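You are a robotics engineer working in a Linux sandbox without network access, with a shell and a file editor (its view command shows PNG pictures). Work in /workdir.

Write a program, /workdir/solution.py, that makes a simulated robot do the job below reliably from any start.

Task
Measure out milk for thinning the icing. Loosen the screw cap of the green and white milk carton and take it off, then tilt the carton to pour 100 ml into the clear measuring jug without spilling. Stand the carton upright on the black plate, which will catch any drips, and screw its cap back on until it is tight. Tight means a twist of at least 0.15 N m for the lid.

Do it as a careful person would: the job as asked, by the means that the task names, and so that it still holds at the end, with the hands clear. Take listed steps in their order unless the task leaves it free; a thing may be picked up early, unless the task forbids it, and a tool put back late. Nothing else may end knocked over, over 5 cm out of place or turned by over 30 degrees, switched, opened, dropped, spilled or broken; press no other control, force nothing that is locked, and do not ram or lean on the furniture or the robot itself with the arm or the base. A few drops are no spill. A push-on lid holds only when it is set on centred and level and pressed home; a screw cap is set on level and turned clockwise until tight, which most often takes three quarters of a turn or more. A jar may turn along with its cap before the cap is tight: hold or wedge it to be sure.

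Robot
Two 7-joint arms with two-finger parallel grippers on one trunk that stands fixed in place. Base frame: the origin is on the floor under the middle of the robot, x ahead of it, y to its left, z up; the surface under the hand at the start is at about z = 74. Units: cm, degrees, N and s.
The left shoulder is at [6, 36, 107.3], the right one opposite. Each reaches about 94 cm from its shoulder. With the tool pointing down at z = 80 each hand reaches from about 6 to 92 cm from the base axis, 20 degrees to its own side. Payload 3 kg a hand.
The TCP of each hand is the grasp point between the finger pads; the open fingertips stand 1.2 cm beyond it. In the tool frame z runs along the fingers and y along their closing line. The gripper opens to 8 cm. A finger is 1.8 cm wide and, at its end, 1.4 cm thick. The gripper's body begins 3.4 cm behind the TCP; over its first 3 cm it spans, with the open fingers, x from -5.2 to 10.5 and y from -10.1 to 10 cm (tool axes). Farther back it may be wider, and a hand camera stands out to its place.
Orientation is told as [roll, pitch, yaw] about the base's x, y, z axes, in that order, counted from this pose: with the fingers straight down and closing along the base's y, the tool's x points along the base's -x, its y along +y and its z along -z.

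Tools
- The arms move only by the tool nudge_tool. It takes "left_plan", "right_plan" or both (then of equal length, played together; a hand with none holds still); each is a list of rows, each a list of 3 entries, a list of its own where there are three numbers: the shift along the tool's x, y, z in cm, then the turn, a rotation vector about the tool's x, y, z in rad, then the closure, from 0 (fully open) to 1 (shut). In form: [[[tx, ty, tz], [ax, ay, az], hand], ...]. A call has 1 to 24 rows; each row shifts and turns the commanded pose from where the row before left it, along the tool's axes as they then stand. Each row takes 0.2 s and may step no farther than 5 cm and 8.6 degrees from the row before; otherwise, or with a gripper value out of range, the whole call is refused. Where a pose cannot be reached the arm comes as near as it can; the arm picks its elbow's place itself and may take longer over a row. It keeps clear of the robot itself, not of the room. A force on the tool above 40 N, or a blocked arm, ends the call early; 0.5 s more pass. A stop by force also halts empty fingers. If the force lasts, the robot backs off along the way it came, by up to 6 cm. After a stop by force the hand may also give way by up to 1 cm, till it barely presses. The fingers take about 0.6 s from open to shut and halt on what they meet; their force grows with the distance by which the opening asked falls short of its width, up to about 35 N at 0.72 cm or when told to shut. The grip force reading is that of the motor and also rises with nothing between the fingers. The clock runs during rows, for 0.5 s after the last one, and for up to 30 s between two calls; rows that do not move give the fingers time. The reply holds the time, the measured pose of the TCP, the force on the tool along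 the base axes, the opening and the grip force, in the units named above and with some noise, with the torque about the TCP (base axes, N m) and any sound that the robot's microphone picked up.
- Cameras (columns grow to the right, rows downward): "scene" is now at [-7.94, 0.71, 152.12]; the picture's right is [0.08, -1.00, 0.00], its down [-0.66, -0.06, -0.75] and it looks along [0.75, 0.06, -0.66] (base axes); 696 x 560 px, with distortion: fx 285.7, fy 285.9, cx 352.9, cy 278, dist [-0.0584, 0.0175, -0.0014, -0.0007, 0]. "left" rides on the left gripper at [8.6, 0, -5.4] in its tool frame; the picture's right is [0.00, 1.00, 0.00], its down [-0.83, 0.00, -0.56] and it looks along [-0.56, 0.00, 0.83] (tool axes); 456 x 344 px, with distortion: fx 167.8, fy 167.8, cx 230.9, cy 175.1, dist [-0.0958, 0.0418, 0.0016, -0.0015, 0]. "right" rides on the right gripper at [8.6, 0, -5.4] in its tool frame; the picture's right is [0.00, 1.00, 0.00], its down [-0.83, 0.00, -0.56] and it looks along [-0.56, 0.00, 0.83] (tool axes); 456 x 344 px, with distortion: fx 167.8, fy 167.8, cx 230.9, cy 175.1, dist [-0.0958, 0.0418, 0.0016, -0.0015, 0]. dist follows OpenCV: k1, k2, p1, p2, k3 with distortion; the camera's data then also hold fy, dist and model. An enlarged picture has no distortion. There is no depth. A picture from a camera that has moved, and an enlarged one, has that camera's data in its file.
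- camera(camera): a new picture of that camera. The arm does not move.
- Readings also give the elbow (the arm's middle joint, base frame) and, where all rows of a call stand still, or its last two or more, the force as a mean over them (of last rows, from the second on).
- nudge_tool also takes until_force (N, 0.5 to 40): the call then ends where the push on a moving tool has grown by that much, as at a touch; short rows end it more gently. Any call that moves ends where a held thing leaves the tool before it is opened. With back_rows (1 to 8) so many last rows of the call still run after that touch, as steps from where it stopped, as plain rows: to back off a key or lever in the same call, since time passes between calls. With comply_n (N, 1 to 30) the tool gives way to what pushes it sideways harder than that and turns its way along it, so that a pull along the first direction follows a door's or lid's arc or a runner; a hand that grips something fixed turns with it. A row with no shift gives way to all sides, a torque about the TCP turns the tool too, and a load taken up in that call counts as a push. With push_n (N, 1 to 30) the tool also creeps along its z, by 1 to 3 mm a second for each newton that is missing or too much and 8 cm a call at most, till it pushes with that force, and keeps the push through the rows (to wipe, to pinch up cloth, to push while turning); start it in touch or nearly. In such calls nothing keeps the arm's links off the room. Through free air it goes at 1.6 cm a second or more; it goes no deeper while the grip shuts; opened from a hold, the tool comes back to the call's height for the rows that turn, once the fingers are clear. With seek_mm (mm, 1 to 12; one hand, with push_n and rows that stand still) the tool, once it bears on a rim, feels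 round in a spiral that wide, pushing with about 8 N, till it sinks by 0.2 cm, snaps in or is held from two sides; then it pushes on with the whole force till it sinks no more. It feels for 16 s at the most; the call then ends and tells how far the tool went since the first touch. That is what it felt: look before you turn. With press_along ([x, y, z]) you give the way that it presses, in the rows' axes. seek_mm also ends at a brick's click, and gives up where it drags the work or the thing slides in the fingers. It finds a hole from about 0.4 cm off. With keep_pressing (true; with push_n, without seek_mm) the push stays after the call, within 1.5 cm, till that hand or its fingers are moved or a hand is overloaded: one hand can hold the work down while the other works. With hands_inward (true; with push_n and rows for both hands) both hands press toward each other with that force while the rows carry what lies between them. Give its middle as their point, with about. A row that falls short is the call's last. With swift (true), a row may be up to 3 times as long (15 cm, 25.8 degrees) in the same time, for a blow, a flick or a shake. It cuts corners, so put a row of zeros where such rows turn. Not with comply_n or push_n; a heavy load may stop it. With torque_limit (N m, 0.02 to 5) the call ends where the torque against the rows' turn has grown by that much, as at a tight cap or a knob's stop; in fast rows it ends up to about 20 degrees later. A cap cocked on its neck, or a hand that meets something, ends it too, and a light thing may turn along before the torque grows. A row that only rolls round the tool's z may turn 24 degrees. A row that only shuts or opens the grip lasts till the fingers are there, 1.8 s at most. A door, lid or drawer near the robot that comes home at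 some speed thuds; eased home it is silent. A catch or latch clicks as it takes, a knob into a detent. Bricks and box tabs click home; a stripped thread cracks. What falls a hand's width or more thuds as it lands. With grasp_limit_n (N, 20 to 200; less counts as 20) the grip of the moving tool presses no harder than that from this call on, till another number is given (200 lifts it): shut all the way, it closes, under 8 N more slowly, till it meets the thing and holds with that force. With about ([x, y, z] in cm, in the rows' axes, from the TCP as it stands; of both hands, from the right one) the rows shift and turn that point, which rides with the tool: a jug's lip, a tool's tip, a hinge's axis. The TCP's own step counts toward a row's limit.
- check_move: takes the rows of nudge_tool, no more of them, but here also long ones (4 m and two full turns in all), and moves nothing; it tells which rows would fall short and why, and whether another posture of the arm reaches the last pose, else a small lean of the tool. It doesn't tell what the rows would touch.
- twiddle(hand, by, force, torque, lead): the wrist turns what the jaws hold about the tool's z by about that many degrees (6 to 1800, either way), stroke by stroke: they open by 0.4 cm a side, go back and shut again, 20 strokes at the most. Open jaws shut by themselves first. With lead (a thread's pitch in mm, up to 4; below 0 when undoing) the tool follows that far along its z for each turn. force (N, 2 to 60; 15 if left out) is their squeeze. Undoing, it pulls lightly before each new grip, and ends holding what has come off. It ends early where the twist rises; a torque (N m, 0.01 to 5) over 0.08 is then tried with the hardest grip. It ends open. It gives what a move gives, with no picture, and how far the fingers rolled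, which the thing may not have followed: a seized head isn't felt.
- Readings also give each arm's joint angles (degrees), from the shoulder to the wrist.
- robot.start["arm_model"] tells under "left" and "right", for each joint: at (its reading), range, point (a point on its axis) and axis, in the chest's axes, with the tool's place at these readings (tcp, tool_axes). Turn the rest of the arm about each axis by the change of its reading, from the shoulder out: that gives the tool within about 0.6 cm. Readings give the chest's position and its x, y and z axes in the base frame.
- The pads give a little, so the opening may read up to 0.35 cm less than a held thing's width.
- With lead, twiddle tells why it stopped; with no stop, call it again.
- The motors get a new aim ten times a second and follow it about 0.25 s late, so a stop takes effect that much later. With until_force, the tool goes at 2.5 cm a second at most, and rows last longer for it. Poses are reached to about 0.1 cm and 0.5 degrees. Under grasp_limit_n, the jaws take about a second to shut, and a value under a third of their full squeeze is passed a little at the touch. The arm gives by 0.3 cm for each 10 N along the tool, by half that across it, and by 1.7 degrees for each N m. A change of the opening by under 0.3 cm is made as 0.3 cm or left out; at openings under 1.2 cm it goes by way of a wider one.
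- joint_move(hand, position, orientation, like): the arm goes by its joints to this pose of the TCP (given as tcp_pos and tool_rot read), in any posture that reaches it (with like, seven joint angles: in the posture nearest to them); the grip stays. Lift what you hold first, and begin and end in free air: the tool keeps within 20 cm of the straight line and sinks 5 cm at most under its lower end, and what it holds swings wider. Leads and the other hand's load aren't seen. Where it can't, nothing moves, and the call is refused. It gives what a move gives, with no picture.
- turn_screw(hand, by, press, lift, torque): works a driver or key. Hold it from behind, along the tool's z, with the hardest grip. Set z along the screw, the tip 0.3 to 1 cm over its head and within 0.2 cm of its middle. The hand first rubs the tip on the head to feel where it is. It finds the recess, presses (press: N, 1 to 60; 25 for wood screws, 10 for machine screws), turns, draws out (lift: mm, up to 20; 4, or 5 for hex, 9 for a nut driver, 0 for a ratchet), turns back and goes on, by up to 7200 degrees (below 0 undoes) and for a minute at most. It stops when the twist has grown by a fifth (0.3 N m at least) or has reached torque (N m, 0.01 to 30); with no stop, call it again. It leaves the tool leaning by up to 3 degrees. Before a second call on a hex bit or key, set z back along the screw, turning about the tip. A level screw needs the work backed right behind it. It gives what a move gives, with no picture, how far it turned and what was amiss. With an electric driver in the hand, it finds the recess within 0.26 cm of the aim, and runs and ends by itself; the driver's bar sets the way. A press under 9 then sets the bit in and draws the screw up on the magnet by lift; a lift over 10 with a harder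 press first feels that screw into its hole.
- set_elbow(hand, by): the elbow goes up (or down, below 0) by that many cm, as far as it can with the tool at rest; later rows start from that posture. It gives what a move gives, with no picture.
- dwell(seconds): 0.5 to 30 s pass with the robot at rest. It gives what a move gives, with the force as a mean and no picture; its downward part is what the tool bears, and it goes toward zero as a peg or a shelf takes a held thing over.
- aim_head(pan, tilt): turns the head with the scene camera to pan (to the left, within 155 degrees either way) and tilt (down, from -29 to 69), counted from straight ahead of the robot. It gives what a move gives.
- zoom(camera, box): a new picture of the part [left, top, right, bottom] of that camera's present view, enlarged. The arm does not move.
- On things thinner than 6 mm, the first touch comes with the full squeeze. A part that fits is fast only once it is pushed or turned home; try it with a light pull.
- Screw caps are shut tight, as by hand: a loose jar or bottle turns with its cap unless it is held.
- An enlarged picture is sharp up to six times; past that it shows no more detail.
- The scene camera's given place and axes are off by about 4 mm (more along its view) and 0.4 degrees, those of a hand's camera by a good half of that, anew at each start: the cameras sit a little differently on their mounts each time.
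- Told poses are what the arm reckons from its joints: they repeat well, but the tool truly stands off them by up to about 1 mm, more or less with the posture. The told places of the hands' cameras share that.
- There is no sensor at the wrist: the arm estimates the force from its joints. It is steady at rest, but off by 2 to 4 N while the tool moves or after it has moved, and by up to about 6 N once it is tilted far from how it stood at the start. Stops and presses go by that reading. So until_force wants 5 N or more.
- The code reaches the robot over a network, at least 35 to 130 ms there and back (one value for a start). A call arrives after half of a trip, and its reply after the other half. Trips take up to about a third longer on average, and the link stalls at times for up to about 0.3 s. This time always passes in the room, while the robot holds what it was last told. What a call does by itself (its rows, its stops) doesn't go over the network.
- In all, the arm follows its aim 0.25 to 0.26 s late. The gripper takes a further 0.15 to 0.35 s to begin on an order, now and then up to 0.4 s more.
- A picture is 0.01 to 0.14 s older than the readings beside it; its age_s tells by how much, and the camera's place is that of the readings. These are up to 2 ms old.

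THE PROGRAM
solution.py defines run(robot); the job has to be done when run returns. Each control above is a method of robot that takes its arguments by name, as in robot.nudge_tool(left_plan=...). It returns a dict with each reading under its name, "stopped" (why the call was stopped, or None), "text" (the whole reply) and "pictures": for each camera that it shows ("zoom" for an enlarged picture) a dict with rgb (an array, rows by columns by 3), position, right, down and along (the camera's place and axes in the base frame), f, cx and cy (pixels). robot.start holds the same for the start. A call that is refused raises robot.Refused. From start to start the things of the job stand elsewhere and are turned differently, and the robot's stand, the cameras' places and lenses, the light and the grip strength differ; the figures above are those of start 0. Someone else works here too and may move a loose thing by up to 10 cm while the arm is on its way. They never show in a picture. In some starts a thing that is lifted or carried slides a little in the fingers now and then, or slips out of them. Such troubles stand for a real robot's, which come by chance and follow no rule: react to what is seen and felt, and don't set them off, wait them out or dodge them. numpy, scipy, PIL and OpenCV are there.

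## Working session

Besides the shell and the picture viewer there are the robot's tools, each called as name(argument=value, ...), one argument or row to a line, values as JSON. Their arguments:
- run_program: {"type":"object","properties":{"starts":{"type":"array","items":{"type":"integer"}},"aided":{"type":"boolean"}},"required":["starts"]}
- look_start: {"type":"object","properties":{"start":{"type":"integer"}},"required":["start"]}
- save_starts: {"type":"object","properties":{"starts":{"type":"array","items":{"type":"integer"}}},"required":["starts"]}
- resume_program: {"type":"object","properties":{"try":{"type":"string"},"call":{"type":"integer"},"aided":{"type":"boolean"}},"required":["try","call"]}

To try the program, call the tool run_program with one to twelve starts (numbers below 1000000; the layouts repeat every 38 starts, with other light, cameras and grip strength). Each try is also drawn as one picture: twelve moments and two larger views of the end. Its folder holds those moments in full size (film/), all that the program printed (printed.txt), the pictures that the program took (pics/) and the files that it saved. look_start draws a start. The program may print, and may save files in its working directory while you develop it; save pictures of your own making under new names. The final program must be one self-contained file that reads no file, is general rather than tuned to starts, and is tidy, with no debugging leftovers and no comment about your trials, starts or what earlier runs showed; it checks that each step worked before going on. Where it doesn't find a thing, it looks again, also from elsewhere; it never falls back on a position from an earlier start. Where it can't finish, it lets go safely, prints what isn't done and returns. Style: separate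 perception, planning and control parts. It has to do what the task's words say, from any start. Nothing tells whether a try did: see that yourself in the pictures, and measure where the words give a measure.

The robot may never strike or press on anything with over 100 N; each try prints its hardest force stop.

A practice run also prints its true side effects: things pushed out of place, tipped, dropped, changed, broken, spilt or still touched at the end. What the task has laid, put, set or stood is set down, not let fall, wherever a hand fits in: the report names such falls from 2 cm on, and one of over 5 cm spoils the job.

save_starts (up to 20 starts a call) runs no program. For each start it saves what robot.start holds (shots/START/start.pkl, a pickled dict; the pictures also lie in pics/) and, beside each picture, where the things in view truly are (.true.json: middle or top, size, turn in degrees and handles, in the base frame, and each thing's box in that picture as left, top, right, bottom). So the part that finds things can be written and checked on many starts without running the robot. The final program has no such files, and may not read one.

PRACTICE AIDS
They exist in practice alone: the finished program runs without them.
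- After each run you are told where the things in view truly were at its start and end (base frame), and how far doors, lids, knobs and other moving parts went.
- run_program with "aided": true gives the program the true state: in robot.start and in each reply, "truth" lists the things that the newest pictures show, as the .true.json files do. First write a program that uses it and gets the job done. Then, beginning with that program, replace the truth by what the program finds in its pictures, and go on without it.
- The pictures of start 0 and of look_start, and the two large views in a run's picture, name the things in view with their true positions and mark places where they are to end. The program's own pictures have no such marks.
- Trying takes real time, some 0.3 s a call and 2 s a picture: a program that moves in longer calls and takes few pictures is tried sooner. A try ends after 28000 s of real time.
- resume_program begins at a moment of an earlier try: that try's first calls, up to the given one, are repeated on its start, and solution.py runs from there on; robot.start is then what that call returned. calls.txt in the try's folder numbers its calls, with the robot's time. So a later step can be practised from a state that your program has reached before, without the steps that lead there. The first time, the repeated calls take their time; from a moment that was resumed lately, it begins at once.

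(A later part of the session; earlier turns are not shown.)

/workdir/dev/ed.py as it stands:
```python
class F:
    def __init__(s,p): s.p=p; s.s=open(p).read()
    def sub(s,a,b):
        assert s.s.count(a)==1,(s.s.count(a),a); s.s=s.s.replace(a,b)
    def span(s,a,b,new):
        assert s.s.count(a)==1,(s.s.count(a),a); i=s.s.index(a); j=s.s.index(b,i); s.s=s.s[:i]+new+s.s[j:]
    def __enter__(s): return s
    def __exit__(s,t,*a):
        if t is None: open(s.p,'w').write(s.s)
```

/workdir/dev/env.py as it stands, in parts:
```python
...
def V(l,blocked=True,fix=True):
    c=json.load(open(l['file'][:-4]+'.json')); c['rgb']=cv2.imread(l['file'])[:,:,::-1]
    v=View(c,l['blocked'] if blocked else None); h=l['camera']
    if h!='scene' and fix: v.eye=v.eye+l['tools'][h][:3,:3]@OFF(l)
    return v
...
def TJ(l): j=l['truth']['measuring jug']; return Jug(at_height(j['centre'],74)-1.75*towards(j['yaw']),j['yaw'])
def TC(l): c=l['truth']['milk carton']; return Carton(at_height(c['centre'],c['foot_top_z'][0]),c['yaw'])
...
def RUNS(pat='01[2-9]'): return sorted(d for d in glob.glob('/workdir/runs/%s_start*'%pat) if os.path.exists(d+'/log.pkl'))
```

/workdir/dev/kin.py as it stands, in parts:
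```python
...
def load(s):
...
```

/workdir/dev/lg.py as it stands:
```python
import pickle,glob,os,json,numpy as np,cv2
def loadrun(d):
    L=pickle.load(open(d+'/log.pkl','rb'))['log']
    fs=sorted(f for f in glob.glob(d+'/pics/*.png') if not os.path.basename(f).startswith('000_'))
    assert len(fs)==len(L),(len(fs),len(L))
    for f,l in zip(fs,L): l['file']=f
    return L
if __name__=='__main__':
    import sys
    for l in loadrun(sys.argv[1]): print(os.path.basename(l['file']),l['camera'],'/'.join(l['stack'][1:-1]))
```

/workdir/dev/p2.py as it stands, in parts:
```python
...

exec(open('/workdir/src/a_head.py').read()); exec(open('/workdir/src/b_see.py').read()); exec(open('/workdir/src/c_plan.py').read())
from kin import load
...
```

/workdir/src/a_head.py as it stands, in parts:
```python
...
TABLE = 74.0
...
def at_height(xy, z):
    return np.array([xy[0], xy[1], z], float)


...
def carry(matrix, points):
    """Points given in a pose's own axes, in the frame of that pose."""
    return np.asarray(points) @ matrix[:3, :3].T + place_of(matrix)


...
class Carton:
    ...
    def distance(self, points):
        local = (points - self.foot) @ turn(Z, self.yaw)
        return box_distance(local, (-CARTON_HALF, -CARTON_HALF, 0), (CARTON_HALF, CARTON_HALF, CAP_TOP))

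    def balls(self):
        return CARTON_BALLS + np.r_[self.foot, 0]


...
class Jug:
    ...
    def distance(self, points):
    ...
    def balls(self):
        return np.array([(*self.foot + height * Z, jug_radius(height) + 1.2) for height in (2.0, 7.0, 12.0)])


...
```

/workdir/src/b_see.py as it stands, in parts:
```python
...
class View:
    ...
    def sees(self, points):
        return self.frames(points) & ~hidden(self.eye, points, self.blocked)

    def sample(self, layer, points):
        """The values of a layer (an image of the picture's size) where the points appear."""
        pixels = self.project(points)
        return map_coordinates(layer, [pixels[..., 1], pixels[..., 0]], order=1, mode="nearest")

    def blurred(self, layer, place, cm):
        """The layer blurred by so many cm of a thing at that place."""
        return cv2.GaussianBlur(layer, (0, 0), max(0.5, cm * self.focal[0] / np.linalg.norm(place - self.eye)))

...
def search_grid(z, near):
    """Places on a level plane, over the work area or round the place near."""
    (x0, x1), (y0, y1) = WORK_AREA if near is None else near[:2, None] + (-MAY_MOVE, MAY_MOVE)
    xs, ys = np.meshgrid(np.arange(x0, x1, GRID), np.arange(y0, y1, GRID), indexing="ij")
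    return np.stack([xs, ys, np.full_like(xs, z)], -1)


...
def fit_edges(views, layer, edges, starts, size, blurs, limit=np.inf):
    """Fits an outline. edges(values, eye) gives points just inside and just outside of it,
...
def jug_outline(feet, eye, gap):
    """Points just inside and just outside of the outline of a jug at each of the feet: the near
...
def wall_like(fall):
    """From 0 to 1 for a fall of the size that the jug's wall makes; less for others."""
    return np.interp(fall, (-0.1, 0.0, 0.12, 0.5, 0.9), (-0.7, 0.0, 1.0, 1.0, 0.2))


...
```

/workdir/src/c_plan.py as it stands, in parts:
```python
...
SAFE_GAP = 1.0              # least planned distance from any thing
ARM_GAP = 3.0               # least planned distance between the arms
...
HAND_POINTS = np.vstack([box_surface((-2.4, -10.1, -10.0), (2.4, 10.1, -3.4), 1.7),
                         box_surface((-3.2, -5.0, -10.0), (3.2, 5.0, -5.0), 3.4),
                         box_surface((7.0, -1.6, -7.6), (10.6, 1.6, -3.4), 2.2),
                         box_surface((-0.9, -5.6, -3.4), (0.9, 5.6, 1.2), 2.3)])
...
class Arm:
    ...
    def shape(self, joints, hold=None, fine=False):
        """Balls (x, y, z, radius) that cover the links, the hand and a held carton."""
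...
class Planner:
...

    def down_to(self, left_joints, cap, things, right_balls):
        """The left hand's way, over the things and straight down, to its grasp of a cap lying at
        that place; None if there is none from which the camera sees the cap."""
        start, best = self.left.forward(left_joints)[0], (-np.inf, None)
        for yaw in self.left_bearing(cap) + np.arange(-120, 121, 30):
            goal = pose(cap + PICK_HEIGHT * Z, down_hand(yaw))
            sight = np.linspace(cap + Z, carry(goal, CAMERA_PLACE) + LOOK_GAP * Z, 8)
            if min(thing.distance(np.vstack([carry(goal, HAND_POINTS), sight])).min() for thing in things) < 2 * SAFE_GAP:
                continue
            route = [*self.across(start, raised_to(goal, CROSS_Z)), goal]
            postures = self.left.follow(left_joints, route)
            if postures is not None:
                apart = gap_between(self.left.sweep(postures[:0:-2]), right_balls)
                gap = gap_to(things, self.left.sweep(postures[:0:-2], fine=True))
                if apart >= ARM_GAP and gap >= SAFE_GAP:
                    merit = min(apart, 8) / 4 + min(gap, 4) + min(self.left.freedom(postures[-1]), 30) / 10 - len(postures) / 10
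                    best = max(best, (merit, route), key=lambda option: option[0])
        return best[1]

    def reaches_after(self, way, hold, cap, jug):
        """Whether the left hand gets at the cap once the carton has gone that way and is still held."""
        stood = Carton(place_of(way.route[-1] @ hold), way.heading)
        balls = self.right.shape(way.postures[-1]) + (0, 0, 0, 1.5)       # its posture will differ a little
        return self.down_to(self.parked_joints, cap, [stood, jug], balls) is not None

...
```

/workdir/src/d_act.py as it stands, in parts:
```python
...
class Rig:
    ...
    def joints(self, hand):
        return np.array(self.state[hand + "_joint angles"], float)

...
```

```bash
cd /workdir; sed -n 400,800p src/d_act.py; cat dev/dbg.py; cat dev/q31.py
```

```text
    def carry_along(self, route, strict=True):
        """Carries the carton in short legs and looks after each how it sits."""
        for leg in self.rig.legs("right", route, CAREFUL, rows=7):
            stop = self.rig.play("right", leg)
            self.check_hold(strict)
            if stop or separation(self.rig.tool("right"), leg[-1])[0] > 1.5:
                raise Trouble(f"the carton did not get through: {stop or 'out of reach'}")

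    def set_down(self, foot, heading):
        """Lowers the carton upright till it bears, and lets it settle between the opened fingers."""
        rig = self.rig
        for _ in range(3):
            self.check_hold(strict=False)
            goal = standing_pose(foot, heading, self.hold)
            rig.move("right", [raised_to(goal, max(rig.tool("right")[2, 3], goal[2, 3]))], CREEP)
            if not rig.travel("right", [shifted(goal, -(1.5 if self.watch else 7.5) * Z)], CREEP, until_force=7.0):
                raise Trouble("the carton met nothing to stand on")
            if rig.tool("right")[2, 3] < goal[2, 3] + 0.9:
                break
        else:
            raise Trouble("something lies under the carton")
        rig.grip("right", 0.0)
        self.carton, self.hold, self.watch = Carton(foot, heading), None, None

    def shift_carton(self):
        """Stands the carton on a free spot, failing that on the plate or where it stood, and lets go of it."""
        planner, joints = self.planner, self.rig.joints("right")
        way = planner.onto_free_spot(joints, self.hold, self.jug, self.plate, self.room, self.needs())
        for foot in (self.plate.foot + PLATE_FLOOR * Z, self.carton.foot):
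            if way is None and (self.cap is None or np.linalg.norm(place_of(self.cap) - foot) > 7):
                way = next(iter(planner.set_downs(joints, self.hold, foot, [self.jug], np.r_[-100:110:10])), None)
        if way is None:
            raise Trouble("there is no free spot for the carton")
        foot = place_of(way.route[-1] @ self.hold)
        self.carry_along(way.route[:-1], strict=self.watch is not None)
        self.set_down(foot, way.heading)
        self.back_off()

    def let_go(self):
        """Stands the carton where it is if it can stand there, else on a free spot, and leaves it."""
        self.bring_upright()
        self.park_left()
        try:
            if self.hold is not None:
                self.check_hold(strict=False)
                held = self.rig.tool("right") @ self.hold
                foot = at_height(place_of(held), self.ground(place_of(held)))
                known = min(np.linalg.norm(foot - self.carton.foot) + 2, np.linalg.norm(foot - self.plate.foot)) < 3.5
                if not known and self.room(foot[None])[0] < 5.0:
                    self.watch = None
                    return self.shift_carton()
                self.set_down(foot, heading_of(held[:3, 0]))
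        except Slipped:
            pass
        self.back_off()

    # ---------------------------------------------------------------- the cap
    def neck_view(self):
        view = self.rig.close_up("left", around(self.carton.foot, 5.5, CARTON_TOP, CAP_TOP))
        flange = fit_flange(view, self.carton.foot)
        if flange is None:
            raise Trouble("the carton's neck was not seen")
        return view, flange

    def find_neck(self, wrists):
        """Corrects the carton's place by its neck. That is seen from above with the hand turned
        two ways, which takes out the error in the camera's mount."""
        rig = self.rig
        for _ in range(3):
            foot, equations, readings = self.carton.foot, [], []
            for wrist in wrists:
                goal = pose(foot + (CAP_TOP + LOOK_GAP) * Z, down_hand(self.planner.left_bearing(foot) + wrist))
                rig.move("left", self.planner.across(rig.tool("left"), goal))
                equations.append(np.c_[np.eye(2), rig.tool("left")[:2, :2]])
                readings.append(self.neck_view()[1][:2])
            middle = np.linalg.lstsq(np.vstack(equations), np.concatenate(readings), rcond=None)[0][:2]
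            self.carton = Carton(at_height(middle, foot[2]), self.carton.yaw)
            if np.linalg.norm(self.carton.foot - foot) < 1.0:
                return
        raise Trouble("the carton's neck was not found")

    def has_cap(self):
        return self.rig.closure["left"] == 1.0 and abs(self.rig.opening("left") - 2 * CAP_RADIUS) < 0.35

    def held_cap(self):
        """The cap's middle in the left hand's axes; None unless it sits level between the pads."""
        tool = self.rig.tool("left")
        seen = cap_in_hand(self.rig.close_up("left", carry(tool, around(np.zeros(3), 2.3, -0.8, 2.0))), tool)
        if seen is None or abs(seen[0][0]) > 0.45 or not 0.2 < seen[0][2] < 1.25 or abs(seen[1] - 2) > 6:
            return None
        return seen[0]

    def unscrew(self, shown):
        """From above the cap, under which so much neck shows: grips it, undoes it and lifts it."""
        rig = self.rig
        over = rig.tool("left")
        over = pose(at_height(self.carton.foot, over[2, 3]), over[:3, :3])
        grasp = raised_to(over, self.carton.foot[2] + CAP_TOP + 0.1 + max(0.0, shown - NECK_SHUT))
        rig.closure["left"] = 0.0
        rig.move("left", [over, grasp], CREEP)
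        rig.grip("left", 1.0)
        if self.has_cap() and not rig.call("twiddle", hand="left", by=-720.0, force=35.0, lead=-THREAD_PITCH)["stopped"]:
            rig.closure["left"] = 0.0               # the cap may have lain loose on the neck
            rig.move("left", [raised_to(rig.tool("left"), grasp[2, 3])], CREEP)
            rig.grip("left", 1.0)
        if not self.has_cap() or rig.travel("left", [raised_to(rig.tool("left"), over[2, 3])], CREEP, until_force=8.0):
            rig.grip("left", 0.0)
            rig.move("left", [raised_to(rig.tool("left"), over[2, 3])], CREEP)
        self.unwind_left()

    def uncap(self):
        self.find_neck((10, -90))
        shown = neck_shown(*self.neck_view())
        if shown > NECK_BARE:       # the cap has been lost
            self.search_cap()
            return True
        self.unscrew(shown)
        if self.has_cap():
            self.put_cap_down()
        return self.has_cap() or self.cap is not None

    def put_cap_down(self):
        """Stands the cap on the table; it stays in the hand if no free spot is found."""
        rig, planner = self.rig, self.planner
        way = self.hold is not None and planner.onto_plate(rig.joints("right"), self.hold, self.plate, self.jug)
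        route = planner.to_cap_spot(rig.joints("left"), rig.joints("right"), self.carton, self.jug, self.room,
                                    lambda spot: not way or planner.reaches_after(way, self.hold, spot, self.jug))
        if route is None:
            return
        rig.move("left", route[:-1] + [shifted(route[-1], 1.2 * Z)], CAREFUL)
        rig.travel("left", [shifted(route[-1], 0.25 * Z)], FEEL, until_force=6.0)       # the fingertips stay off the table
        if rig.tool("left")[2, 3] > route[-1][2, 3] + 0.55:
            return rig.move("left", [route[-2]], CAREFUL)
        rig.grip("left", CAP_CLOSURE)
        self.cap = pose(place_of(route[-1]) - PICK_HEIGHT * Z)
        rig.move("left", [shifted(route[-1], LOOK_GAP * Z)], CREEP)
        rig.grip("left", 0.0)
        if not self.look_at_cap():
            self.cap = None
        self.rise("left")

    def look_at_cap(self):
        """With the left camera, from close above."""
        place = place_of(self.cap)
        for radius in (4.0, MAY_MOVE):
            cap = find_cap(self.rig.close_up("left", around(place, radius, 0, 1)), place, self.ground)
            if cap is not None:
                self.cap = cap
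                return True
        return False

    def search_cap(self):
        """Seeks the cap on the whole table, from the head and from several places of the left hand."""
        rig, self.cap = self.rig, None
        for attempt in range(5):
            self.park_left()
            camera = "left" if attempt else "scene"
            if attempt:
                targets = around(at_height(self.carton.foot, TABLE) + 14 * towards(90.0 * attempt), 10.0, 0, 1)
                for route in self.planner.lookouts(rig.joints("left"), targets, self.right_balls())[:1]:
                    rig.move("left", route)
            view = rig.picture(camera) if attempt else rig.close_up(camera, WORK_CORNERS)
            places = np.array([place for _, place in cap_like(view, None)]).reshape(-1, 3)
            for place in spread(places, np.linalg.norm(places - self.carton.foot, axis=1), 2.0):
                if self.planner.left_reaches(place) and all(np.linalg.norm(place - other) > 3 for other in self.not_caps):
                    self.cap = find_cap(rig.close_up(camera, around(place, 5.0, 0, 1)), place, self.ground)
                    if self.cap is not None:
                        return self.park_left()
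        self.park_left()

    def way_to_cap(self):
        """The left hand's way down to the cap; the right hand gives way if it hides the cap or bars the way."""
        rig = self.rig
        for last in (False, True):
            if self.cap is None:
                self.search_cap()
            if self.cap is not None:
                self.rise("left")
                route = self.planner.down_to(rig.joints("left"), place_of(self.cap), [self.carton, self.jug],
                                             self.planner.right.shape(rig.joints("right")))
                if route is not None:
                    return route
            if not last:
                self.let_go()
                self.clear_right()
        raise Trouble("the cap was not found" if self.cap is None else "the cap lies out of reach")

    def pick_cap(self):
        """Ends with the cap in the left hand, higher than the carton."""
        rig = self.rig
        for _ in range(8):
            rig.closure["left"] = 0.0
            route, expected = self.way_to_cap(), self.cap
            rig.move("left", route[:-1] + [shifted(route[-1], LOOK_GAP * Z)])
            if not self.look_at_cap():
                self.not_caps.append(place_of(expected))
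                self.cap = None
            elif separation(self.cap, expected)[0] < 1.2:
                grasp = pose(place_of(self.cap) + PICK_HEIGHT * Z, route[-1][:3, :3])
                rig.closure["left"] = CAP_CLOSURE
                rig.move("left", [shifted(grasp, 3.0 * Z), shifted(grasp, 1.2 * Z)], CREEP)
                rig.travel("left", [shifted(grasp, 0.1 * Z)], FEEL, until_force=6.0)
                rig.grip("left", 1.0)
                if self.has_cap() and self.held_cap() is not None:
                    rig.move("left", [raised_to(grasp, CROSS_Z)], CAREFUL)
                    self.unwind_left()
                    if self.has_cap():
                        self.cap = None
                        return
                rig.grip("left", 0.0)
        raise Trouble("the cap could not be picked up")

    def recap(self):
        """Screws the cap on; if it then isn't down and tight, takes it off again."""
        rig = self.rig
        if not self.has_cap():
            self.pick_cap()
        if self.hold is None:
            return False
        self.find_neck((-80, 20))
        held, over = self.held_cap(), rig.tool("left")
        stop = None
        if held is not None:
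            stop = self.screw_on(held)
        elif self.has_cap():
            self.put_cap_down()
            return False
        rig.grip("left", 0.0)
        rig.move("left", [raised_to(rig.tool("left"), over[2, 3])], CREEP)
        shown = neck_shown(*self.neck_view())
        if shown < NECK_SHUT + 0.17 and "rose to the torque" in (stop or ""):
            return True
        if shown < NECK_BARE:
            self.unscrew(shown)
        return False

    def screw_on(self, held):
        """Sets the cap on the lip, feels it down onto the thread and turns it; tells why the turning stopped."""
        rig = self.rig
        level = down_hand(heading_of(-rig.tool("left")[:3, 0]))
        on_lip = pose(self.carton.foot + (LIP_HEIGHT + CAP_HEIGHT / 2 + held[2]) * Z, level)
        for over in (1.0, 0.4):
            rig.move("left", [shifted(on_lip, over * Z)], CREEP)
        for width in (3.5, 5.0):
            rig.play("left", [rig.tool("left")] * 12, push_n=6.0, seek_mm=width)
            if rig.tool("left")[2, 3] < on_lip[2, 3] - 0.2:
                break
        felt = place_of(rig.tool("left"))
        rig.play("left", [pose(at_height((felt + place_of(on_lip)) / 2, felt[2]), level)] * 2)
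        for _ in range(2):
            stop = rig.call("twiddle", hand="left", by=540.0, force=15.0, lead=THREAD_PITCH, torque=CAP_TORQUE)["stopped"]
            if stop:
                break
        return stop

    # --------------------------------------------------------------- the pour
    def pour(self):
        """False if the jug doesn't seem to be in its place; where a new look finds it there, less proof will do."""
        rig = self.rig
        self.park_left()
        seen = self.look_at_jug()
        rechecked = seen is not None and seen is self.doubted
        self.jug = seen or self.jug
        pour, gauge_route = self.planner.pour_with_gauge(rig.joints("right"), self.hold, self.jug, self.plate)
        if pour is None:
            raise Slipped
        self.park_left()
        self.carry_along(pour.route)
        self.doubted = self.jug
        seen = find_jug([self.close_up("scene", around(self.jug.foot, HANDLE_REACH + 12, 0, JUG_HEIGHT))], self.jug.foot)
        if not rechecked and seen is not None and np.linalg.norm(seen.foot - self.jug.foot) > 2.5:
            return False
        rig.move("left", gauge_route)
        self.track = pour.track
        self.carry_along([self.track.pose_at(self.jug, self.hold, 0.0)])
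        self.tilt_to(GAUGE_TILT, CAREFUL)
        self.gauge = LevelGauge(self.level_view(), self.jug)
        in_place = self.gauge.contrast > (0.22 if rechecked else 0.38)
        if in_place:
            self.meter_out()
        self.bring_upright()
        return in_place

    def level_view(self):
        return self.rig.close_up("left", around(self.jug.foot, JUG_FOOT_RADIUS + 2.0, -0.5, 4.0))

    def tilt_to(self, tilt, pace, watched=True):
        """Follows the pouring track; on the way up, in stages with a look at the carton after each."""
        while abs(tilt - self.tilt) > 1e-3:
            stage = self.tilt + np.clip(tilt - self.tilt, -60, 15)
            tilts = np.linspace(self.tilt, stage, 2 + int(abs(stage - self.tilt) / 3))[1:]
            self.rig.move("right", [self.track.pose_at(self.jug, self.hold, t) for t in tilts], pace)
            self.tilt = stage
            if watched:
                self.check_hold(strict=self.poured == 0)

    def bring_upright(self):
        if self.track is not None and self.hold is not None:
            self.tilt_to(0.0, CAREFUL, watched=False)
            self.rig.move("right", [shifted(self.rig.tool("right"),
                                            WAIT_GAP * towards(self.track.heading + 90 * self.track.side))], CAREFUL)
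        self.track, self.tilt = None, 0.0

    def meter_out(self):
        """Pours till just short of the mark, lets the milk settle and tops it up."""
        self.run_to(TARGET_ML - 9)
        for _ in range(5):
            self.tilt_to(self.onset - 8, CAREFUL, watched=False)
            self.rig.wait(4.0)
            self.poured = self.gauge.read(self.level_view())
            if self.poured > TARGET_ML - 4.5:
                break
            self.run_to(TARGET_ML - 5)
        if abs(self.poured - TARGET_ML) > 12:
            print(f"The jug holds about {self.poured:.0f} ml instead of {TARGET_ML:.0f}.")

    def run_to(self, ml):
        """Tilts in steps that each let out a known amount, until the level is at ml."""
        weighed = self.poured
        while self.poured < ml:
            if self.onset >= MAX_TILT:
                raise Trouble(f"the carton ran dry at {self.poured:.0f} ml")
            if weighed > self.poured + 45:
                raise Trouble("milk leaves the carton but doesn't show in the jug")
            if self.tilt < self.onset:
                self.tilt_to(self.onset - 2, (1.0, 1.5), watched=False)
            self.onset = tilt_to_pour(self.onset, np.clip(0.6 * (ml + 3 - self.poured), 6, 33))
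            self.tilt_to(self.onset, (0.6, np.interp(self.onset, (55, 72), (1.5, 0.4))))
            weighed += self.watch_level(ml)

    def watch_level(self, ml):
        """Reads the level until it has stopped rising or is at ml. Gives the weight, in ml,
        that the carton has clearly lost meanwhile."""
        readings, forces = [self.poured], []
        for _ in range(10):
            self.rig.wait(1.0)
            forces.append(self.rig.state["right_mean force"][2])
            readings.append(max(self.gauge.read(self.level_view()), self.poured - 8))      # waves may hide the level
            self.poured = readings[-1] if readings[-1] > ml + 3 else float(np.mean(readings[1:][-2:]))
            least = 4 if self.poured > 0 else 2 if self.tilt > 65 else 1
            if self.poured >= ml or (len(forces) >= least and readings[-1] - readings[-1 - min(least, 3)] < 3):
                break
        lost = 100 * sum(step for step in np.diff(forces) if abs(step) < 0.3)       # a greater step is a slip
        return lost if lost > 7 else 0.0

    # ---------------------------------------------------------------- the end
    def stand_on_plate(self):
        """Picks the cap up first if the carton would then be in the way."""
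        rig, planner = self.rig, self.planner
        self.park_left()
        self.plate = self.look_at_plate() or self.plate
        way = planner.onto_plate(rig.joints("right"), self.hold, self.plate, self.jug)
        if way is None:
            raise Slipped
        if self.recap in self.to_do and not self.has_cap():
            if self.cap is None:
                self.search_cap()
            if self.cap is not None and not planner.reaches_after(way, self.hold, place_of(self.cap), self.jug):
                self.pick_cap()
                self.rise("left")
            if self.hold is None:
                return False
        foot = place_of(way.route[-1] @ self.hold)
        if planner.in_the_way(rig.joints("left"), way, self.hold):
            self.park_left()
        self.carry_along(way.route[:-1])
        if (self.look_at_plate() or self.plate) is not self.plate:
            return False
        self.set_down(foot, way.heading)
        self.close_in(way.heading, GRIP_HEIGHT, ((NEAR_LOOK, CREEP),))
        return True

    def stands_on_plate(self):
        self.look_at_carton()
        self.plate = self.look_at_plate() or self.plate
        return np.linalg.norm((self.carton.foot - self.plate.foot)[:2]) < 4.0

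    def give_up(self):
        """Stands down whatever is held, as far as that still works."""
        steps = [self.bring_upright]
        if self.has_cap():
            steps += [lambda: self.rise("left"), self.put_cap_down]
        if self.hold is not None:
            steps.append(self.let_go)
        for step in steps:
            try:
                step()
            except (Trouble, Slipped, self.rig.robot.Refused) as trouble:
                print(f"While letting go: {trouble}")


def run(robot):
    job = Job(robot)
    try:
        job.run()
    except (Trouble, robot.Refused) as trouble:
        print(f"Not done: {', '.join(job.to_do.values()) or 'the last check'} ({trouble})")
        job.give_up()


# ===== development layer =====
import pickle, time as _time, traceback
np.set_printoptions(precision=2, suppress=True, linewidth=220)
LOG=[]; JOB=[None]; VERBOSE=True
def _T():
    T={}
    for t in JOB[0].rig.state.get('truth',[]):
        if t['name']=='side plate' and t['size'][0]<19.5 or t['name']=='side plate' and t['centre'][1]>36: continue
        if t['name']=='lid' and t['size'][0]>4: continue
        T[t['name']]=t
    return T
LAST={}
def T(name):
    LAST.update(_T()); return LAST[name]
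def true_carton():
    c=T('milk carton'); return Carton(at_height(c['centre'],c['foot_top_z'][0]),c['yaw'])
def true_jug():
    j=T('measuring jug'); return Jug(at_height(j['centre'],74)-1.75*towards(j['yaw']),j['yaw'])
def true_plate(): return Plate(at_height(T('side plate')['centre'],74))
_call=Rig.call
def call(self,name,**kw):
    r=_call(self,name,**kw)
    if 'truth' in r: LAST.update(_T())
    if r.get('pictures'):
        fr=[f.name for f in traceback.extract_stack()]; fr=fr[fr.index('run')+1:] if 'run' in fr else fr
        j=JOB[0]
        LOG.append(dict(stack=fr,camera=kw.get('camera'),kind=name,truth=copy.deepcopy(LAST),t=self.state['time_s'],tools={h:self.tool(h) for h in self.closure},
            joints={h:self.joints(h) for h in self.closure},opening={h:self.opening(h) for h in self.closure},blocked=j.obstacles(kw.get('camera')),hold=j.hold,tilt=j.tilt,
            jug=j.jug and (j.jug.foot,j.jug.handle),carton=j.carton and (j.carton.foot,j.carton.yaw),plate=j.plate and j.plate.foot,cap=j.cap,offsets=self.offsets))
    elif name!='dwell':
        h=kw.get('hand') or ('left' if 'left_plan' in kw else 'right')
        if name!='aim_head' and (VERBOSE or r['stopped'] or name!='nudge_tool'):
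            ex=[l for l in r['text'].split('\n') if not l.startswith(('left_','right_','chest','head','time_s','left joints','right joints'))]
            print('   ',name,r['time_s'],h,r[h+'_tcp_pos'],'q',np.round(r[h+'_joint angles']).astype(int),'F',r.get(h+'_mean force',r[h+'_ft_force']),'M',r[h+'_moment'],'o',r[h+'_opening'],ex or '')
    return r
Rig.call=call
def _trace(cls,name,show=None):
    f=getattr(cls,name)
    def g(self,*a,**k):
        try: r=f(self,*a,**k)
        except Exception as e:
            if not getattr(e,'seen',0): print('!!',name,repr(e))
            e.seen=1; raise
        print('%6.1f'%JOB[0].rig.state['time_s'],name,show(self,a,r) if show else ''); return r
    setattr(cls,name,g)
def _tr(*names):
    o=[]
    for n in names:
        if n in LAST: t=LAST[n]; o.append('%s %s y%d t%d z%s'%(n[:4],t['centre'][:2],t['yaw'],t['tilt'],t['foot_top_z']))
    return ' TRUE '+'; '.join(o) if o else ''
_trace(Job,'survey',lambda s,a,r:'%s %s %s'%(s.carton,s.jug,s.plate)+_tr('milk carton','measuring jug','side plate'))
_trace(Job,'close_in',lambda s,a,r:'%s h%.1f -> %s %s'%(s.carton,a[1],r,s.rig.opening('right'))+_tr('milk carton'))
_trace(Job,'look_at_carton',lambda s,a,r:'%s %s'%(r,s.carton)+_tr('milk carton'))
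_trace(Job,'look_at_jug',lambda s,a,r:'%s same %s %s'%(r,r is s.jug,np.round(FALL,2))+_tr('measuring jug'))
_trace(Job,'look_at_plate',lambda s,a,r:'%s same %s'%(r,r is s.plate)+_tr('side plate'))
_trace(Job,'find_neck',lambda s,a,r:'%s'%s.carton+_tr('milk carton','lid'))
_cap=lambda s,a,r:'%s %s %s'%(r,None if s.cap is None else (place_of(s.cap),s.cap[:3,2]),np.round(FALL,3))+_tr('lid')
for _n in ('look_at_cap','search_cap','pick_cap','put_cap_down','held_cap','unscrew','screw_on'): _trace(Job,_n,_cap)
_trace(Job,'set_down',lambda s,a,r:'%s'%s.carton+_tr('milk carton'))
_trace(Planner,'in_the_way',lambda s,a,r:r); _trace(Job,'shift_carton'); _trace(Job,'let_go'); _trace(Job,'recap',lambda s,a,r:str(r)+_tr('milk carton','lid')); _trace(Job,'stands_on_plate',lambda s,a,r:r)
_trace(Job,'meter_out',lambda s,a,r:'%.1f ml at %.1f'%(s.poured,s.onset))
_trace(Job,'check_hold',lambda s,a,r:'foot %s change %.2f tilt %.1f'%(s.hold is not None and place_of(s.hold),FALL[0],s.tilt)+_tr('milk carton'))
_trace(LevelGauge,'read',lambda s,a,r:'%.1f ml tilt %.2f Fz %s'%(r,JOB[0].tilt,JOB[0].rig.state['right_mean force'][2]))
_trace(LevelGauge,'__init__',lambda s,a,r:'gauge contrast %.2f shift %s'%(s.contrast,s.foot-a[1].foot))
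_trace(Planner,'pour_with_gauge',lambda s,a,r:r[0] and 'side %d heading %d detour %.1f'%(r[0].track.side,r[0].track.heading,r[0].track.detour))
def _ftrace(name):
    f=globals()[name]
    def g(*a,**k):
        r=f(*a,**k); print('       .',name,r,np.round(FALL,2)); return r
    globals()[name]=g
for _n in ('fit_face','neck_shown','cap_in_hand','find_jug'): _ftrace(_n)
def run(robot):
    job=Job(robot); JOB[0]=job
    try: job.run(); print('DONE')
    except (Trouble, robot.Refused) as trouble:
        print(f"Not done: {', '.join(job.to_do.values())} ({trouble})")
        try: job.give_up()
        except Exception: traceback.print_exc()
    except Exception: print(traceback.format_exc()[-900:])
    pickle.dump(dict(log=LOG,arm_model=robot.start['arm_model'],chest=robot.start['chest position']),open('log.pkl','wb'))
    print(' '*2100+'.'); print('END',list(job.to_do.values()),'%.0f ml at %.1f'%(job.poured,job.onset),job.rig.state['time_s'])
from env import *
from multiprocessing import Pool
cv2.setNumThreads(1)
def one(d):
    try: L=loadrun(d)
    except Exception: return []
    out=[]
    for i,l in enumerate(L):
        if l['kind']!='zoom' or l['jug'] is None or 'measuring jug' not in l['truth']: continue
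        st=[s for s in l['stack'] if s not in('g','close_up','call')]
        if st[-1] not in('look_again','pour') or 'look_at_plate' in st: continue
        for top in (0,290):
            v=V(l)
            if top: v.rgb=np.minimum(v.rgb*top/np.percentile(v.rgb.max(2),70),254.5)
            near=l['jug'][0]; feet=search_grid(TABLE,near)[::2,::2]
            inner,outer=jug_outline(feet,v.eye,0.7); clear=v.blurred(v.clear,feet.mean((0,1)),0.3)
            seen=v.sees((inner+outer)/2)&(v.sample(v.black,outer)<0.5)
            c=(wall_like(v.sample(clear,outer)-v.sample(clear,inner))*seen).mean(-1)/np.maximum(seen.mean(-1),.7)
            b=np.unravel_index(c.argmax(),c.shape)
            out.append((top,l['camera']=='left',c[b],c[np.linalg.norm(feet-feet[b],axis=-1)>6].max(),np.linalg.norm(feet[b]-TJ(l).foot),d[14:],l['t']))
    return out
with Pool(2) as p: R=sum(p.map(one,RUNS('0[12][0-9]')[-110:],1),[])
pickle.dump(R,open('../tmp/fj.pkl','wb'))
for top in (0,290):
  for left in (0,1):
    A=np.array([r[2:5] for r in R if r[0]==top and r[1]==left]); ok=A[:,2]<2.5
    print(top,left,len(A),'right place',ok.sum())
    for name,acc in(('old',A[:,0]>.62),('.45/.2',(A[:,0]>.62)|((A[:,0]>.45)&(A[:,0]-A[:,1]>.2))),('.4/.18',(A[:,0]>.62)|((A[:,0]>.4)&(A[:,0]-A[:,1]>.18))),('lin',2*A[:,0]-A[:,1]>.68)):
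        print('   ',name,'true',(acc&ok).sum(),'false',(acc&~ok).sum(),A[acc&~ok][:5].round(2).tolist())
```

```bash
cd /workdir/dev; cat > e.py <<'EOF'
from ed import F
with F('/workdir/src/d_act.py') as f:
    f.sub("abs(seen[1] - 2) > 6:","abs(seen[1] - 3) > 14:")
    f.sub("""self.planner.right.shape(rig.joints("right")))
                if route is not None:""","""self.planner.right.shape(rig.joints("right")), 0.0 if last else SAFE_GAP)
                if route is not None:""")
with F('/workdir/src/c_plan.py') as f:
    f.sub("def down_to(self, left_joints, cap, things, right_balls):","def down_to(self, left_joints, cap, things, right_balls, least_gap=SAFE_GAP):")
    f.sub("""            if min(thing.distance(np.vstack([carry(goal, HAND_POINTS), sight])).min() for thing in things) < 2 * SAFE_GAP:
""","""            needed = np.vstack([carry(goal, HAND_POINTS), sight])
            if min(thing.distance(needed).min() for thing in things) < least_gap + SAFE_GAP:
""")
    f.sub("if apart >= ARM_GAP and gap >= SAFE_GAP:\n                    merit = min(apart, 8) / 4","if apart >= ARM_GAP and gap >= least_gap:\n                    merit = min(apart, 8) / 4")
    f.sub("[stood, jug], balls) is not None","[stood, jug], balls, 2 * SAFE_GAP) is not None")
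EOF
python3 e.py
cat > q40.py <<'EOF'
# per-view jug score maps of all logged surveys
from env import *
from multiprocessing import Pool
cv2.setNumThreads(1)
def maps(v,feet):
    inner,outer=jug_outline(feet,v.eye,0.7); clear=v.blurred(v.clear,feet.mean((0,1)),0.3)
    seen=v.sees((inner+outer)/2)&(v.sample(v.black,outer)<0.5)
    return (wall_like(v.sample(clear,outer)-v.sample(clear,inner))*seen).mean(-1),seen.mean(-1)
def one(d):
    try: L=loadrun(d)
    except Exception: return []
    out=[]
    S=[l for l in L if [s for s in l['stack'] if s not in('g','close_up','call','picture')][-1]=='survey']
    for i in range(len(S)-3):
        if not(S[i]['camera']=='scene' and S[i]['kind']=='camera'): continue
        ls=S[i+1:i+4]
        if 'measuring jug' not in ls[-1]['truth']: continue
        for top in (0,1):
            vs=[V(l) for l in ls]; c=TC(ls[-1])
            for k,v in enumerate(vs):
                v.blocked=np.vstack([v.blocked,c.balls()])
                if top and k==1+(len(out)//2)%2: v.rgb=np.minimum(v.rgb*290/np.percentile(v.rgb.max(2),80),254.5)
            feet=search_grid(TABLE,None)[::2,::2]
            out.append(dict(top=top,d=d[14:],t=ls[0]['t'],m=np.array([maps(v,feet) for v in vs],np.float32),true=TJ(ls[-1]).foot))
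    return out
runs=RUNS('0[12][0-9]'); seen={}
for d in runs: seen[d.split('start')[1]]=d
print(len(seen))
with Pool(2) as p: R=sum(p.map(one,list(seen.values()),1),[])
pickle.dump(R,open('../tmp/sv.pkl','wb')); print(len(R))
EOF
time python3 q40.py
```

```text
105
222
real	1m40.284s
user	3m0.022s
sys	0m15.809s
```

```bash
cd /workdir/dev; cat > q41.py <<'EOF'
from env import *
from scipy.ndimage import maximum_filter
R=pickle.load(open('../tmp/sv.pkl','rb')); feet=search_grid(TABLE,None)[::2,::2]
def old(m): return m[:,0].sum(0)/np.maximum(m[:,1].sum(0),2.1)
def mf(m,size=3):
    s=m[:,0]/np.maximum(m[:,1],.7); return np.array([maximum_filter(x,size) for x in s]),s
def mean_mf(m): a,s=mf(m); return 0.8*a.mean(0)+0.2*s.mean(0)
def best2(m): a,s=mf(m); return 0.8*np.sort(a,0)[1:].mean(0)+0.2*s.mean(0)
def wmf(m):
    a=np.array([maximum_filter(x,3) for x in m[:,0]]); return (0.8*a+0.2*m[:,0]).sum(0)/np.maximum(m[:,1].sum(0),2.1)
def sq(m):
    a,s=mf(m); return np.sqrt((np.maximum(0.8*a+0.2*s,0)**2).mean(0))
for name,fn in(('old',old),('mean_mf',mean_mf),('best2',best2),('wmf',wmf),('sq',sq)):
  for top in (0,1):
    A=[]
    for r in R:
        if r['top']!=top: continue
        c=fn(r['m']); d=np.linalg.norm(feet-r['true'],axis=-1); b=np.unravel_index(c.argmax(),c.shape)
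        A.append((c[d<2.5].max(),c[d>6].max(),d[b],int(r['d'].split('start')[1])))
    A=np.array(A); o=np.argsort(A[:,0]-A[:,1])[:5]
    print(name,top,len(A),'true pct',np.percentile(A[:,0],[0,2,5,20,50]),'rival pct',np.percentile(A[:,1],[50,90,98,100]),'err max',A[:,2].max().round(1),'\n     worst',A[o].round(2).tolist())
EOF
python3 q41.py
```

```text
old 0 111 true pct [0.49 0.58 0.67 0.74 0.79] rival pct [0.5  0.58 0.62 0.63] err max 1.8 
     worst [[0.62, 0.59, 0.9, 131.0], [0.49, 0.44, 0.4, 174.0], [0.57, 0.52, 1.81, 174.0], [0.67, 0.62, 1.53, 152.0], [0.55, 0.49, 0.7, 174.0]]
old 1 111 true pct [0.41 0.5  0.52 0.57 0.61] rival pct [0.43 0.52 0.55 0.62] err max 26.3 
     worst [[0.49, 0.54, 26.33, 131.0], [0.41, 0.41, 0.4, 174.0], [0.44, 0.44, 0.4, 174.0], [0.55, 0.53, 0.31, 79.0], [0.52, 0.51, 1.81, 174.0]]
mean_mf 0 111 true pct [0.68 0.7  0.73 0.76 0.82] rival pct [0.54 0.6  0.63 0.65] err max 1.8 
     worst [[0.74, 0.62, 0.43, 16.0], [0.76, 0.63, 0.43, 168.0], [0.73, 0.59, 0.33, 78.0], [0.76, 0.6, 1.41, 93.0], [0.77, 0.6, 0.73, 131.0]]
mean_mf 1 111 true pct [0.56 0.56 0.57 0.6  0.63] rival pct [0.47 0.55 0.6  0.62] err max 16.8 
     worst [[0.6, 0.62, 16.85, 16.0], [0.57, 0.57, 1.53, 152.0], [0.56, 0.55, 0.33, 78.0], [0.56, 0.53, 0.57, 168.0], [0.59, 0.55, 0.43, 130.0]]
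best2 0 111 true pct [0.78 0.79 0.79 0.82 0.86] rival pct [0.59 0.65 0.68 0.71] err max 1.8 
     worst [[0.8, 0.68, 0.43, 168.0], [0.8, 0.66, 0.33, 78.0], [0.8, 0.67, 0.43, 16.0], [0.88, 0.71, 0.54, 162.0], [0.82, 0.64, 0.33, 40.0]]
best2 1 111 true pct [0.73 0.74 0.75 0.77 0.82] rival pct [0.54 0.62 0.65 0.66] err max 1.8 
     worst [[0.78, 0.65, 0.43, 16.0], [0.75, 0.61, 1.81, 174.0], [0.76, 0.61, 0.33, 78.0], [0.76, 0.59, 0.57, 168.0], [0.75, 0.58, 0.54, 162.0]]
wmf 0 111 true pct [0.69 0.72 0.76 0.79 0.83] rival pct [0.56 0.63 0.65 0.66] err max 1.8 
     worst [[0.71, 0.58, 1.81, 174.0], [0.74, 0.59, 0.5, 9.0], [0.79, 0.63, 0.73, 93.0], [0.79, 0.62, 0.51, 169.0], [0.82, 0.65, 0.43, 168.0]]
wmf 1 111 true pct [0.54 0.57 0.58 0.62 0.65] rival pct [0.49 0.56 0.61 0.64] err max 1.9 
     worst [[0.61, 0.59, 1.53, 152.0], [0.64, 0.61, 0.77, 79.0], [0.54, 0.5, 0.6, 9.0], [0.64, 0.6, 0.31, 155.0], [0.55, 0.51, 0.54, 48.0]]
sq 0 111 true pct [0.72 0.74 0.75 0.77 0.82] rival pct [0.55 0.61 0.64 0.65] err max 1.8 
     worst [[0.75, 0.63, 0.43, 16.0], [0.76, 0.64, 0.43, 168.0], [0.74, 0.61, 0.33, 78.0], [0.76, 0.59, 0.33, 40.0], [0.77, 0.6, 1.41, 93.0]]
sq 1 111 true pct [0.65 0.66 0.66 0.68 0.72] rival pct [0.5  0.57 0.61 0.62] err max 1.8 
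     worst [[0.68, 0.62, 0.43, 16.0], [0.66, 0.57, 0.33, 78.0], [0.7, 0.58, 1.53, 152.0], [0.67, 0.55, 0.57, 168.0], [0.68, 0.55, 0.43, 130.0]]
```

```bash
cd /workdir/dev; cat > q42.py <<'EOF'
# own and joint jug fits on the survey's close-ups
from env import *
from multiprocessing import Pool
cv2.setNumThreads(1)
def one(d):
    try: L=loadrun(d)
    except Exception: return []
    out=[]
    S=[l for l in L if [s for s in l['stack'] if s not in('g','close_up','call','picture','<listcomp>')][-1]=='survey']
    for i in range(len(S)-6):
        if not(S[i]['camera']=='scene' and S[i]['kind']=='camera' and S[i+4]['kind']=='zoom'): continue
        ls=S[i+4:i+7]
        if 'measuring jug' not in ls[-1]['truth']: continue
        vs=[V(l) for l in ls]; c=TC(ls[-1]); J=TJ(ls[-1])
        for v in vs: v.blocked=np.vstack([v.blocked,c.balls()])
        rng=np.random.default_rng(i+len(d)+int(d.split('start')[1])); g=J.foot[:2]+rng.uniform(-1.2,1.2,2)
        def edges(values, eye, gap): return jug_outline(at_height(values, TABLE), eye, gap)
        res=[]
        for sub in ([vs[0]],[vs[1]],[vs[2]],vs):
            values,fall,seen=fit_edges(sub,lambda view:-view.clear,edges,[g],(1,1),(0.5,0.22),0.2)
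            res.append((*(values-J.foot[:2]),fall,seen))
        out.append((d[14:],res,[l['file'] for l in ls]))
    return out
runs=RUNS('0[12][0-9]'); seen={}
for d in runs: seen[d.split('start')[1]]=d
with Pool(2) as p: R=sum(p.map(one,list(seen.values()),1),[])
pickle.dump(R,open('../tmp/fj2.pkl','wb')); print(len(R))
A=np.array([r[1] for r in R])
for k,n in enumerate(('scene','left','right','joint')):
    e=np.hypot(A[:,k,0],A[:,k,1]); ok=(A[:,k,2]>0.06)&(A[:,k,3]>.5)
    print(n,'ok',ok.sum(),'mean',A[ok,k,:2].mean(0),'sd',A[ok,k,:2].std(0),'err pct',np.percentile(e[ok],[50,90,98,100]),'fall',np.percentile(A[:,k,2],[0,2,10,50]))
ok=(A[:,:3,2]>0.06)&(A[:,:3,3]>.5)
for w in ((1,1,1),(0.3,1,1),(0.5,1,1),(0.15,1,1)):
    W=ok*np.array(w); m=(A[:,:3,:2]*W[...,None]).sum(1)/W.sum(1)[:,None]; e=np.linalg.norm(m,axis=1); print(w,np.percentile(e,[50,90,98,100]),ok.sum(1).min())
EOF
time python3 q42.py
```

```text
108
scene ok 91 mean [ 0.18 -0.08] sd [0.71 0.49] err pct [0.71 1.36 1.59 2.12] fall [0.02 0.02 0.03 0.12]
left ok 87 mean [ 0.1  -0.04] sd [0.58 0.74] err pct [0.49 1.13 2.98 4.18] fall [-0.    0.01  0.04  0.12]
right ok 108 mean [0.06 0.02] sd [0.22 0.22] err pct [0.26 0.51 0.64 0.75] fall [0.06 0.11 0.12 0.14]
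joint ok 104 mean [0.02 0.03] sd [0.3 0.3] err pct [0.32 0.67 1.03 1.26] fall [0.02 0.02 0.07 0.1 ]
(1, 1, 1) [0.35 0.76 0.94 1.48] 1
(0.3, 1, 1) [0.29 0.63 1.34 1.93] 1
(0.5, 1, 1) [0.3  0.66 1.28 1.78] 1
(0.15, 1, 1) [0.3  0.62 1.35 2.07] 1
real	0m17.880s
user	0m33.290s
sys	0m0.974s
```

```bash
cd /workdir/dev; cat > q43.py <<'EOF'
from env import *
R=pickle.load(open('../tmp/fj2.pkl','rb')); A=np.array([r[1] for r in R])
D=np.array([[np.linalg.norm(np.array(json.load(open(f[:-4]+'.json'))['position'])-(65,-25,80)) for f in r[2]] for r in R]); print(D.mean(0))
e=np.hypot(A[...,0],A[...,1])
for k in range(3):
    for i in np.argsort(-e[:,k]*((A[:,k,2]>0.06)&(A[:,k,3]>.5)))[:5]: print(k,R[i][0],A[i,k],e[i].round(2))
print([ (R[i][0],A[i,:,2]) for i in np.flatnonzero(A[:,3,2]<0.07)])
for p in (0,1,2,3):
  for lim in (1.0,1.5):
    W=np.maximum(A[:,:3,2]-0.06,0)*(A[:,:3,3]>.5)*A[:,:3,3]/D**p
    b=W.argmax(1); ref=A[np.arange(len(A)),b,:2]
    W=W*(np.linalg.norm(A[:,:3,:2]-ref[:,None],axis=-1)<lim)
    m=(A[:,:3,:2]*W[...,None]).sum(1)/W.sum(1)[:,None]; print(p,lim,np.percentile(np.linalg.norm(m,axis=1),[50,90,98,100]),np.bincount(b))
EOF
python3 q43.py
```

```text
[105.18  71.31  50.55]
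0 023_start112 [-1.55  1.45  0.1   1.  ] [2.12 0.37 0.09 1.03]
0 027_start166 [ 1.63 -0.57  0.12  1.  ] [1.73 0.71 0.09 0.2 ]
0 018_start84 [ 1.55 -0.2   0.11  1.  ] [1.56 0.37 0.35 0.16]
0 026_start152 [-0.81 -1.28  0.14  1.  ] [1.51 0.69 0.09 0.11]
0 024_start122 [1.4  0.48 0.12 1.  ] [1.48 0.3  0.15 1.26]
1 018_start76 [ 2.33 -3.48  0.08  0.6 ] [0.48 4.18 0.38 0.35]
1 015_start38 [-0.87  3.9   0.08  0.55] [1.11 4.   0.21 0.25]
1 026_start153 [2.43 0.88 0.07 0.75] [3.43 2.58 0.4  2.31]
1 023_start108 [2.29 0.56 0.08 0.53] [0.31 2.36 0.17 0.28]
1 016_start12 [0.82 1.23 0.06 0.8 ] [1.87 1.48 0.34 0.69]
2 022_start83 [0.26 0.7  0.06 1.  ] [1.54 0.59 0.75 0.63]
2 015_start44 [0.58 0.36 0.16 1.  ] [1.05 1.13 0.68 0.46]
2 023_start103 [0.54 0.36 0.14 1.  ] [0.61 1.03 0.65 0.51]
2 023_start106 [-0.59 -0.03  0.11  1.  ] [1.03 0.85 0.59 0.9 ]
2 027_start170 [-0.03 -0.59  0.11  1.  ] [0.53 1.67 0.59 0.37]
[('018_start93', array([0.04, 0.02, 0.14, 0.02])), ('024_start122', array([0.12, 0.09, 0.13, 0.06])), ('025_start135', array([0.03, 0.11, 0.13, 0.07])), ('026_start153', array([0.02, 0.07, 0.14, 0.03])), ('027_start163', array([0.1 , 0.05, 0.13, 0.07])), ('027_start165', array([0.14, 0.04, 0.15, 0.02])), ('027_start171', array([0.02, 0.04, 0.14, 0.02]))]
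0 1.0 [0.31 0.66 1.11 1.2 ] [14 12 82]
0 1.5 [0.33 0.62 0.78 0.86] [14 12 82]
1 1.0 [0.27 0.52 0.67 0.68] [  0   1 107]
1 1.5 [0.29 0.55 0.68 0.72] [  0   1 107]
2 1.0 [0.26 0.51 0.63 0.68] [  0   1 107]
2 1.5 [0.28 0.54 0.62 0.64] [  0   1 107]
3 1.0 [0.26 0.51 0.62 0.68] [  0   1 107]
3 1.5 [0.27 0.5  0.59 0.65] [  0   1 107]
```

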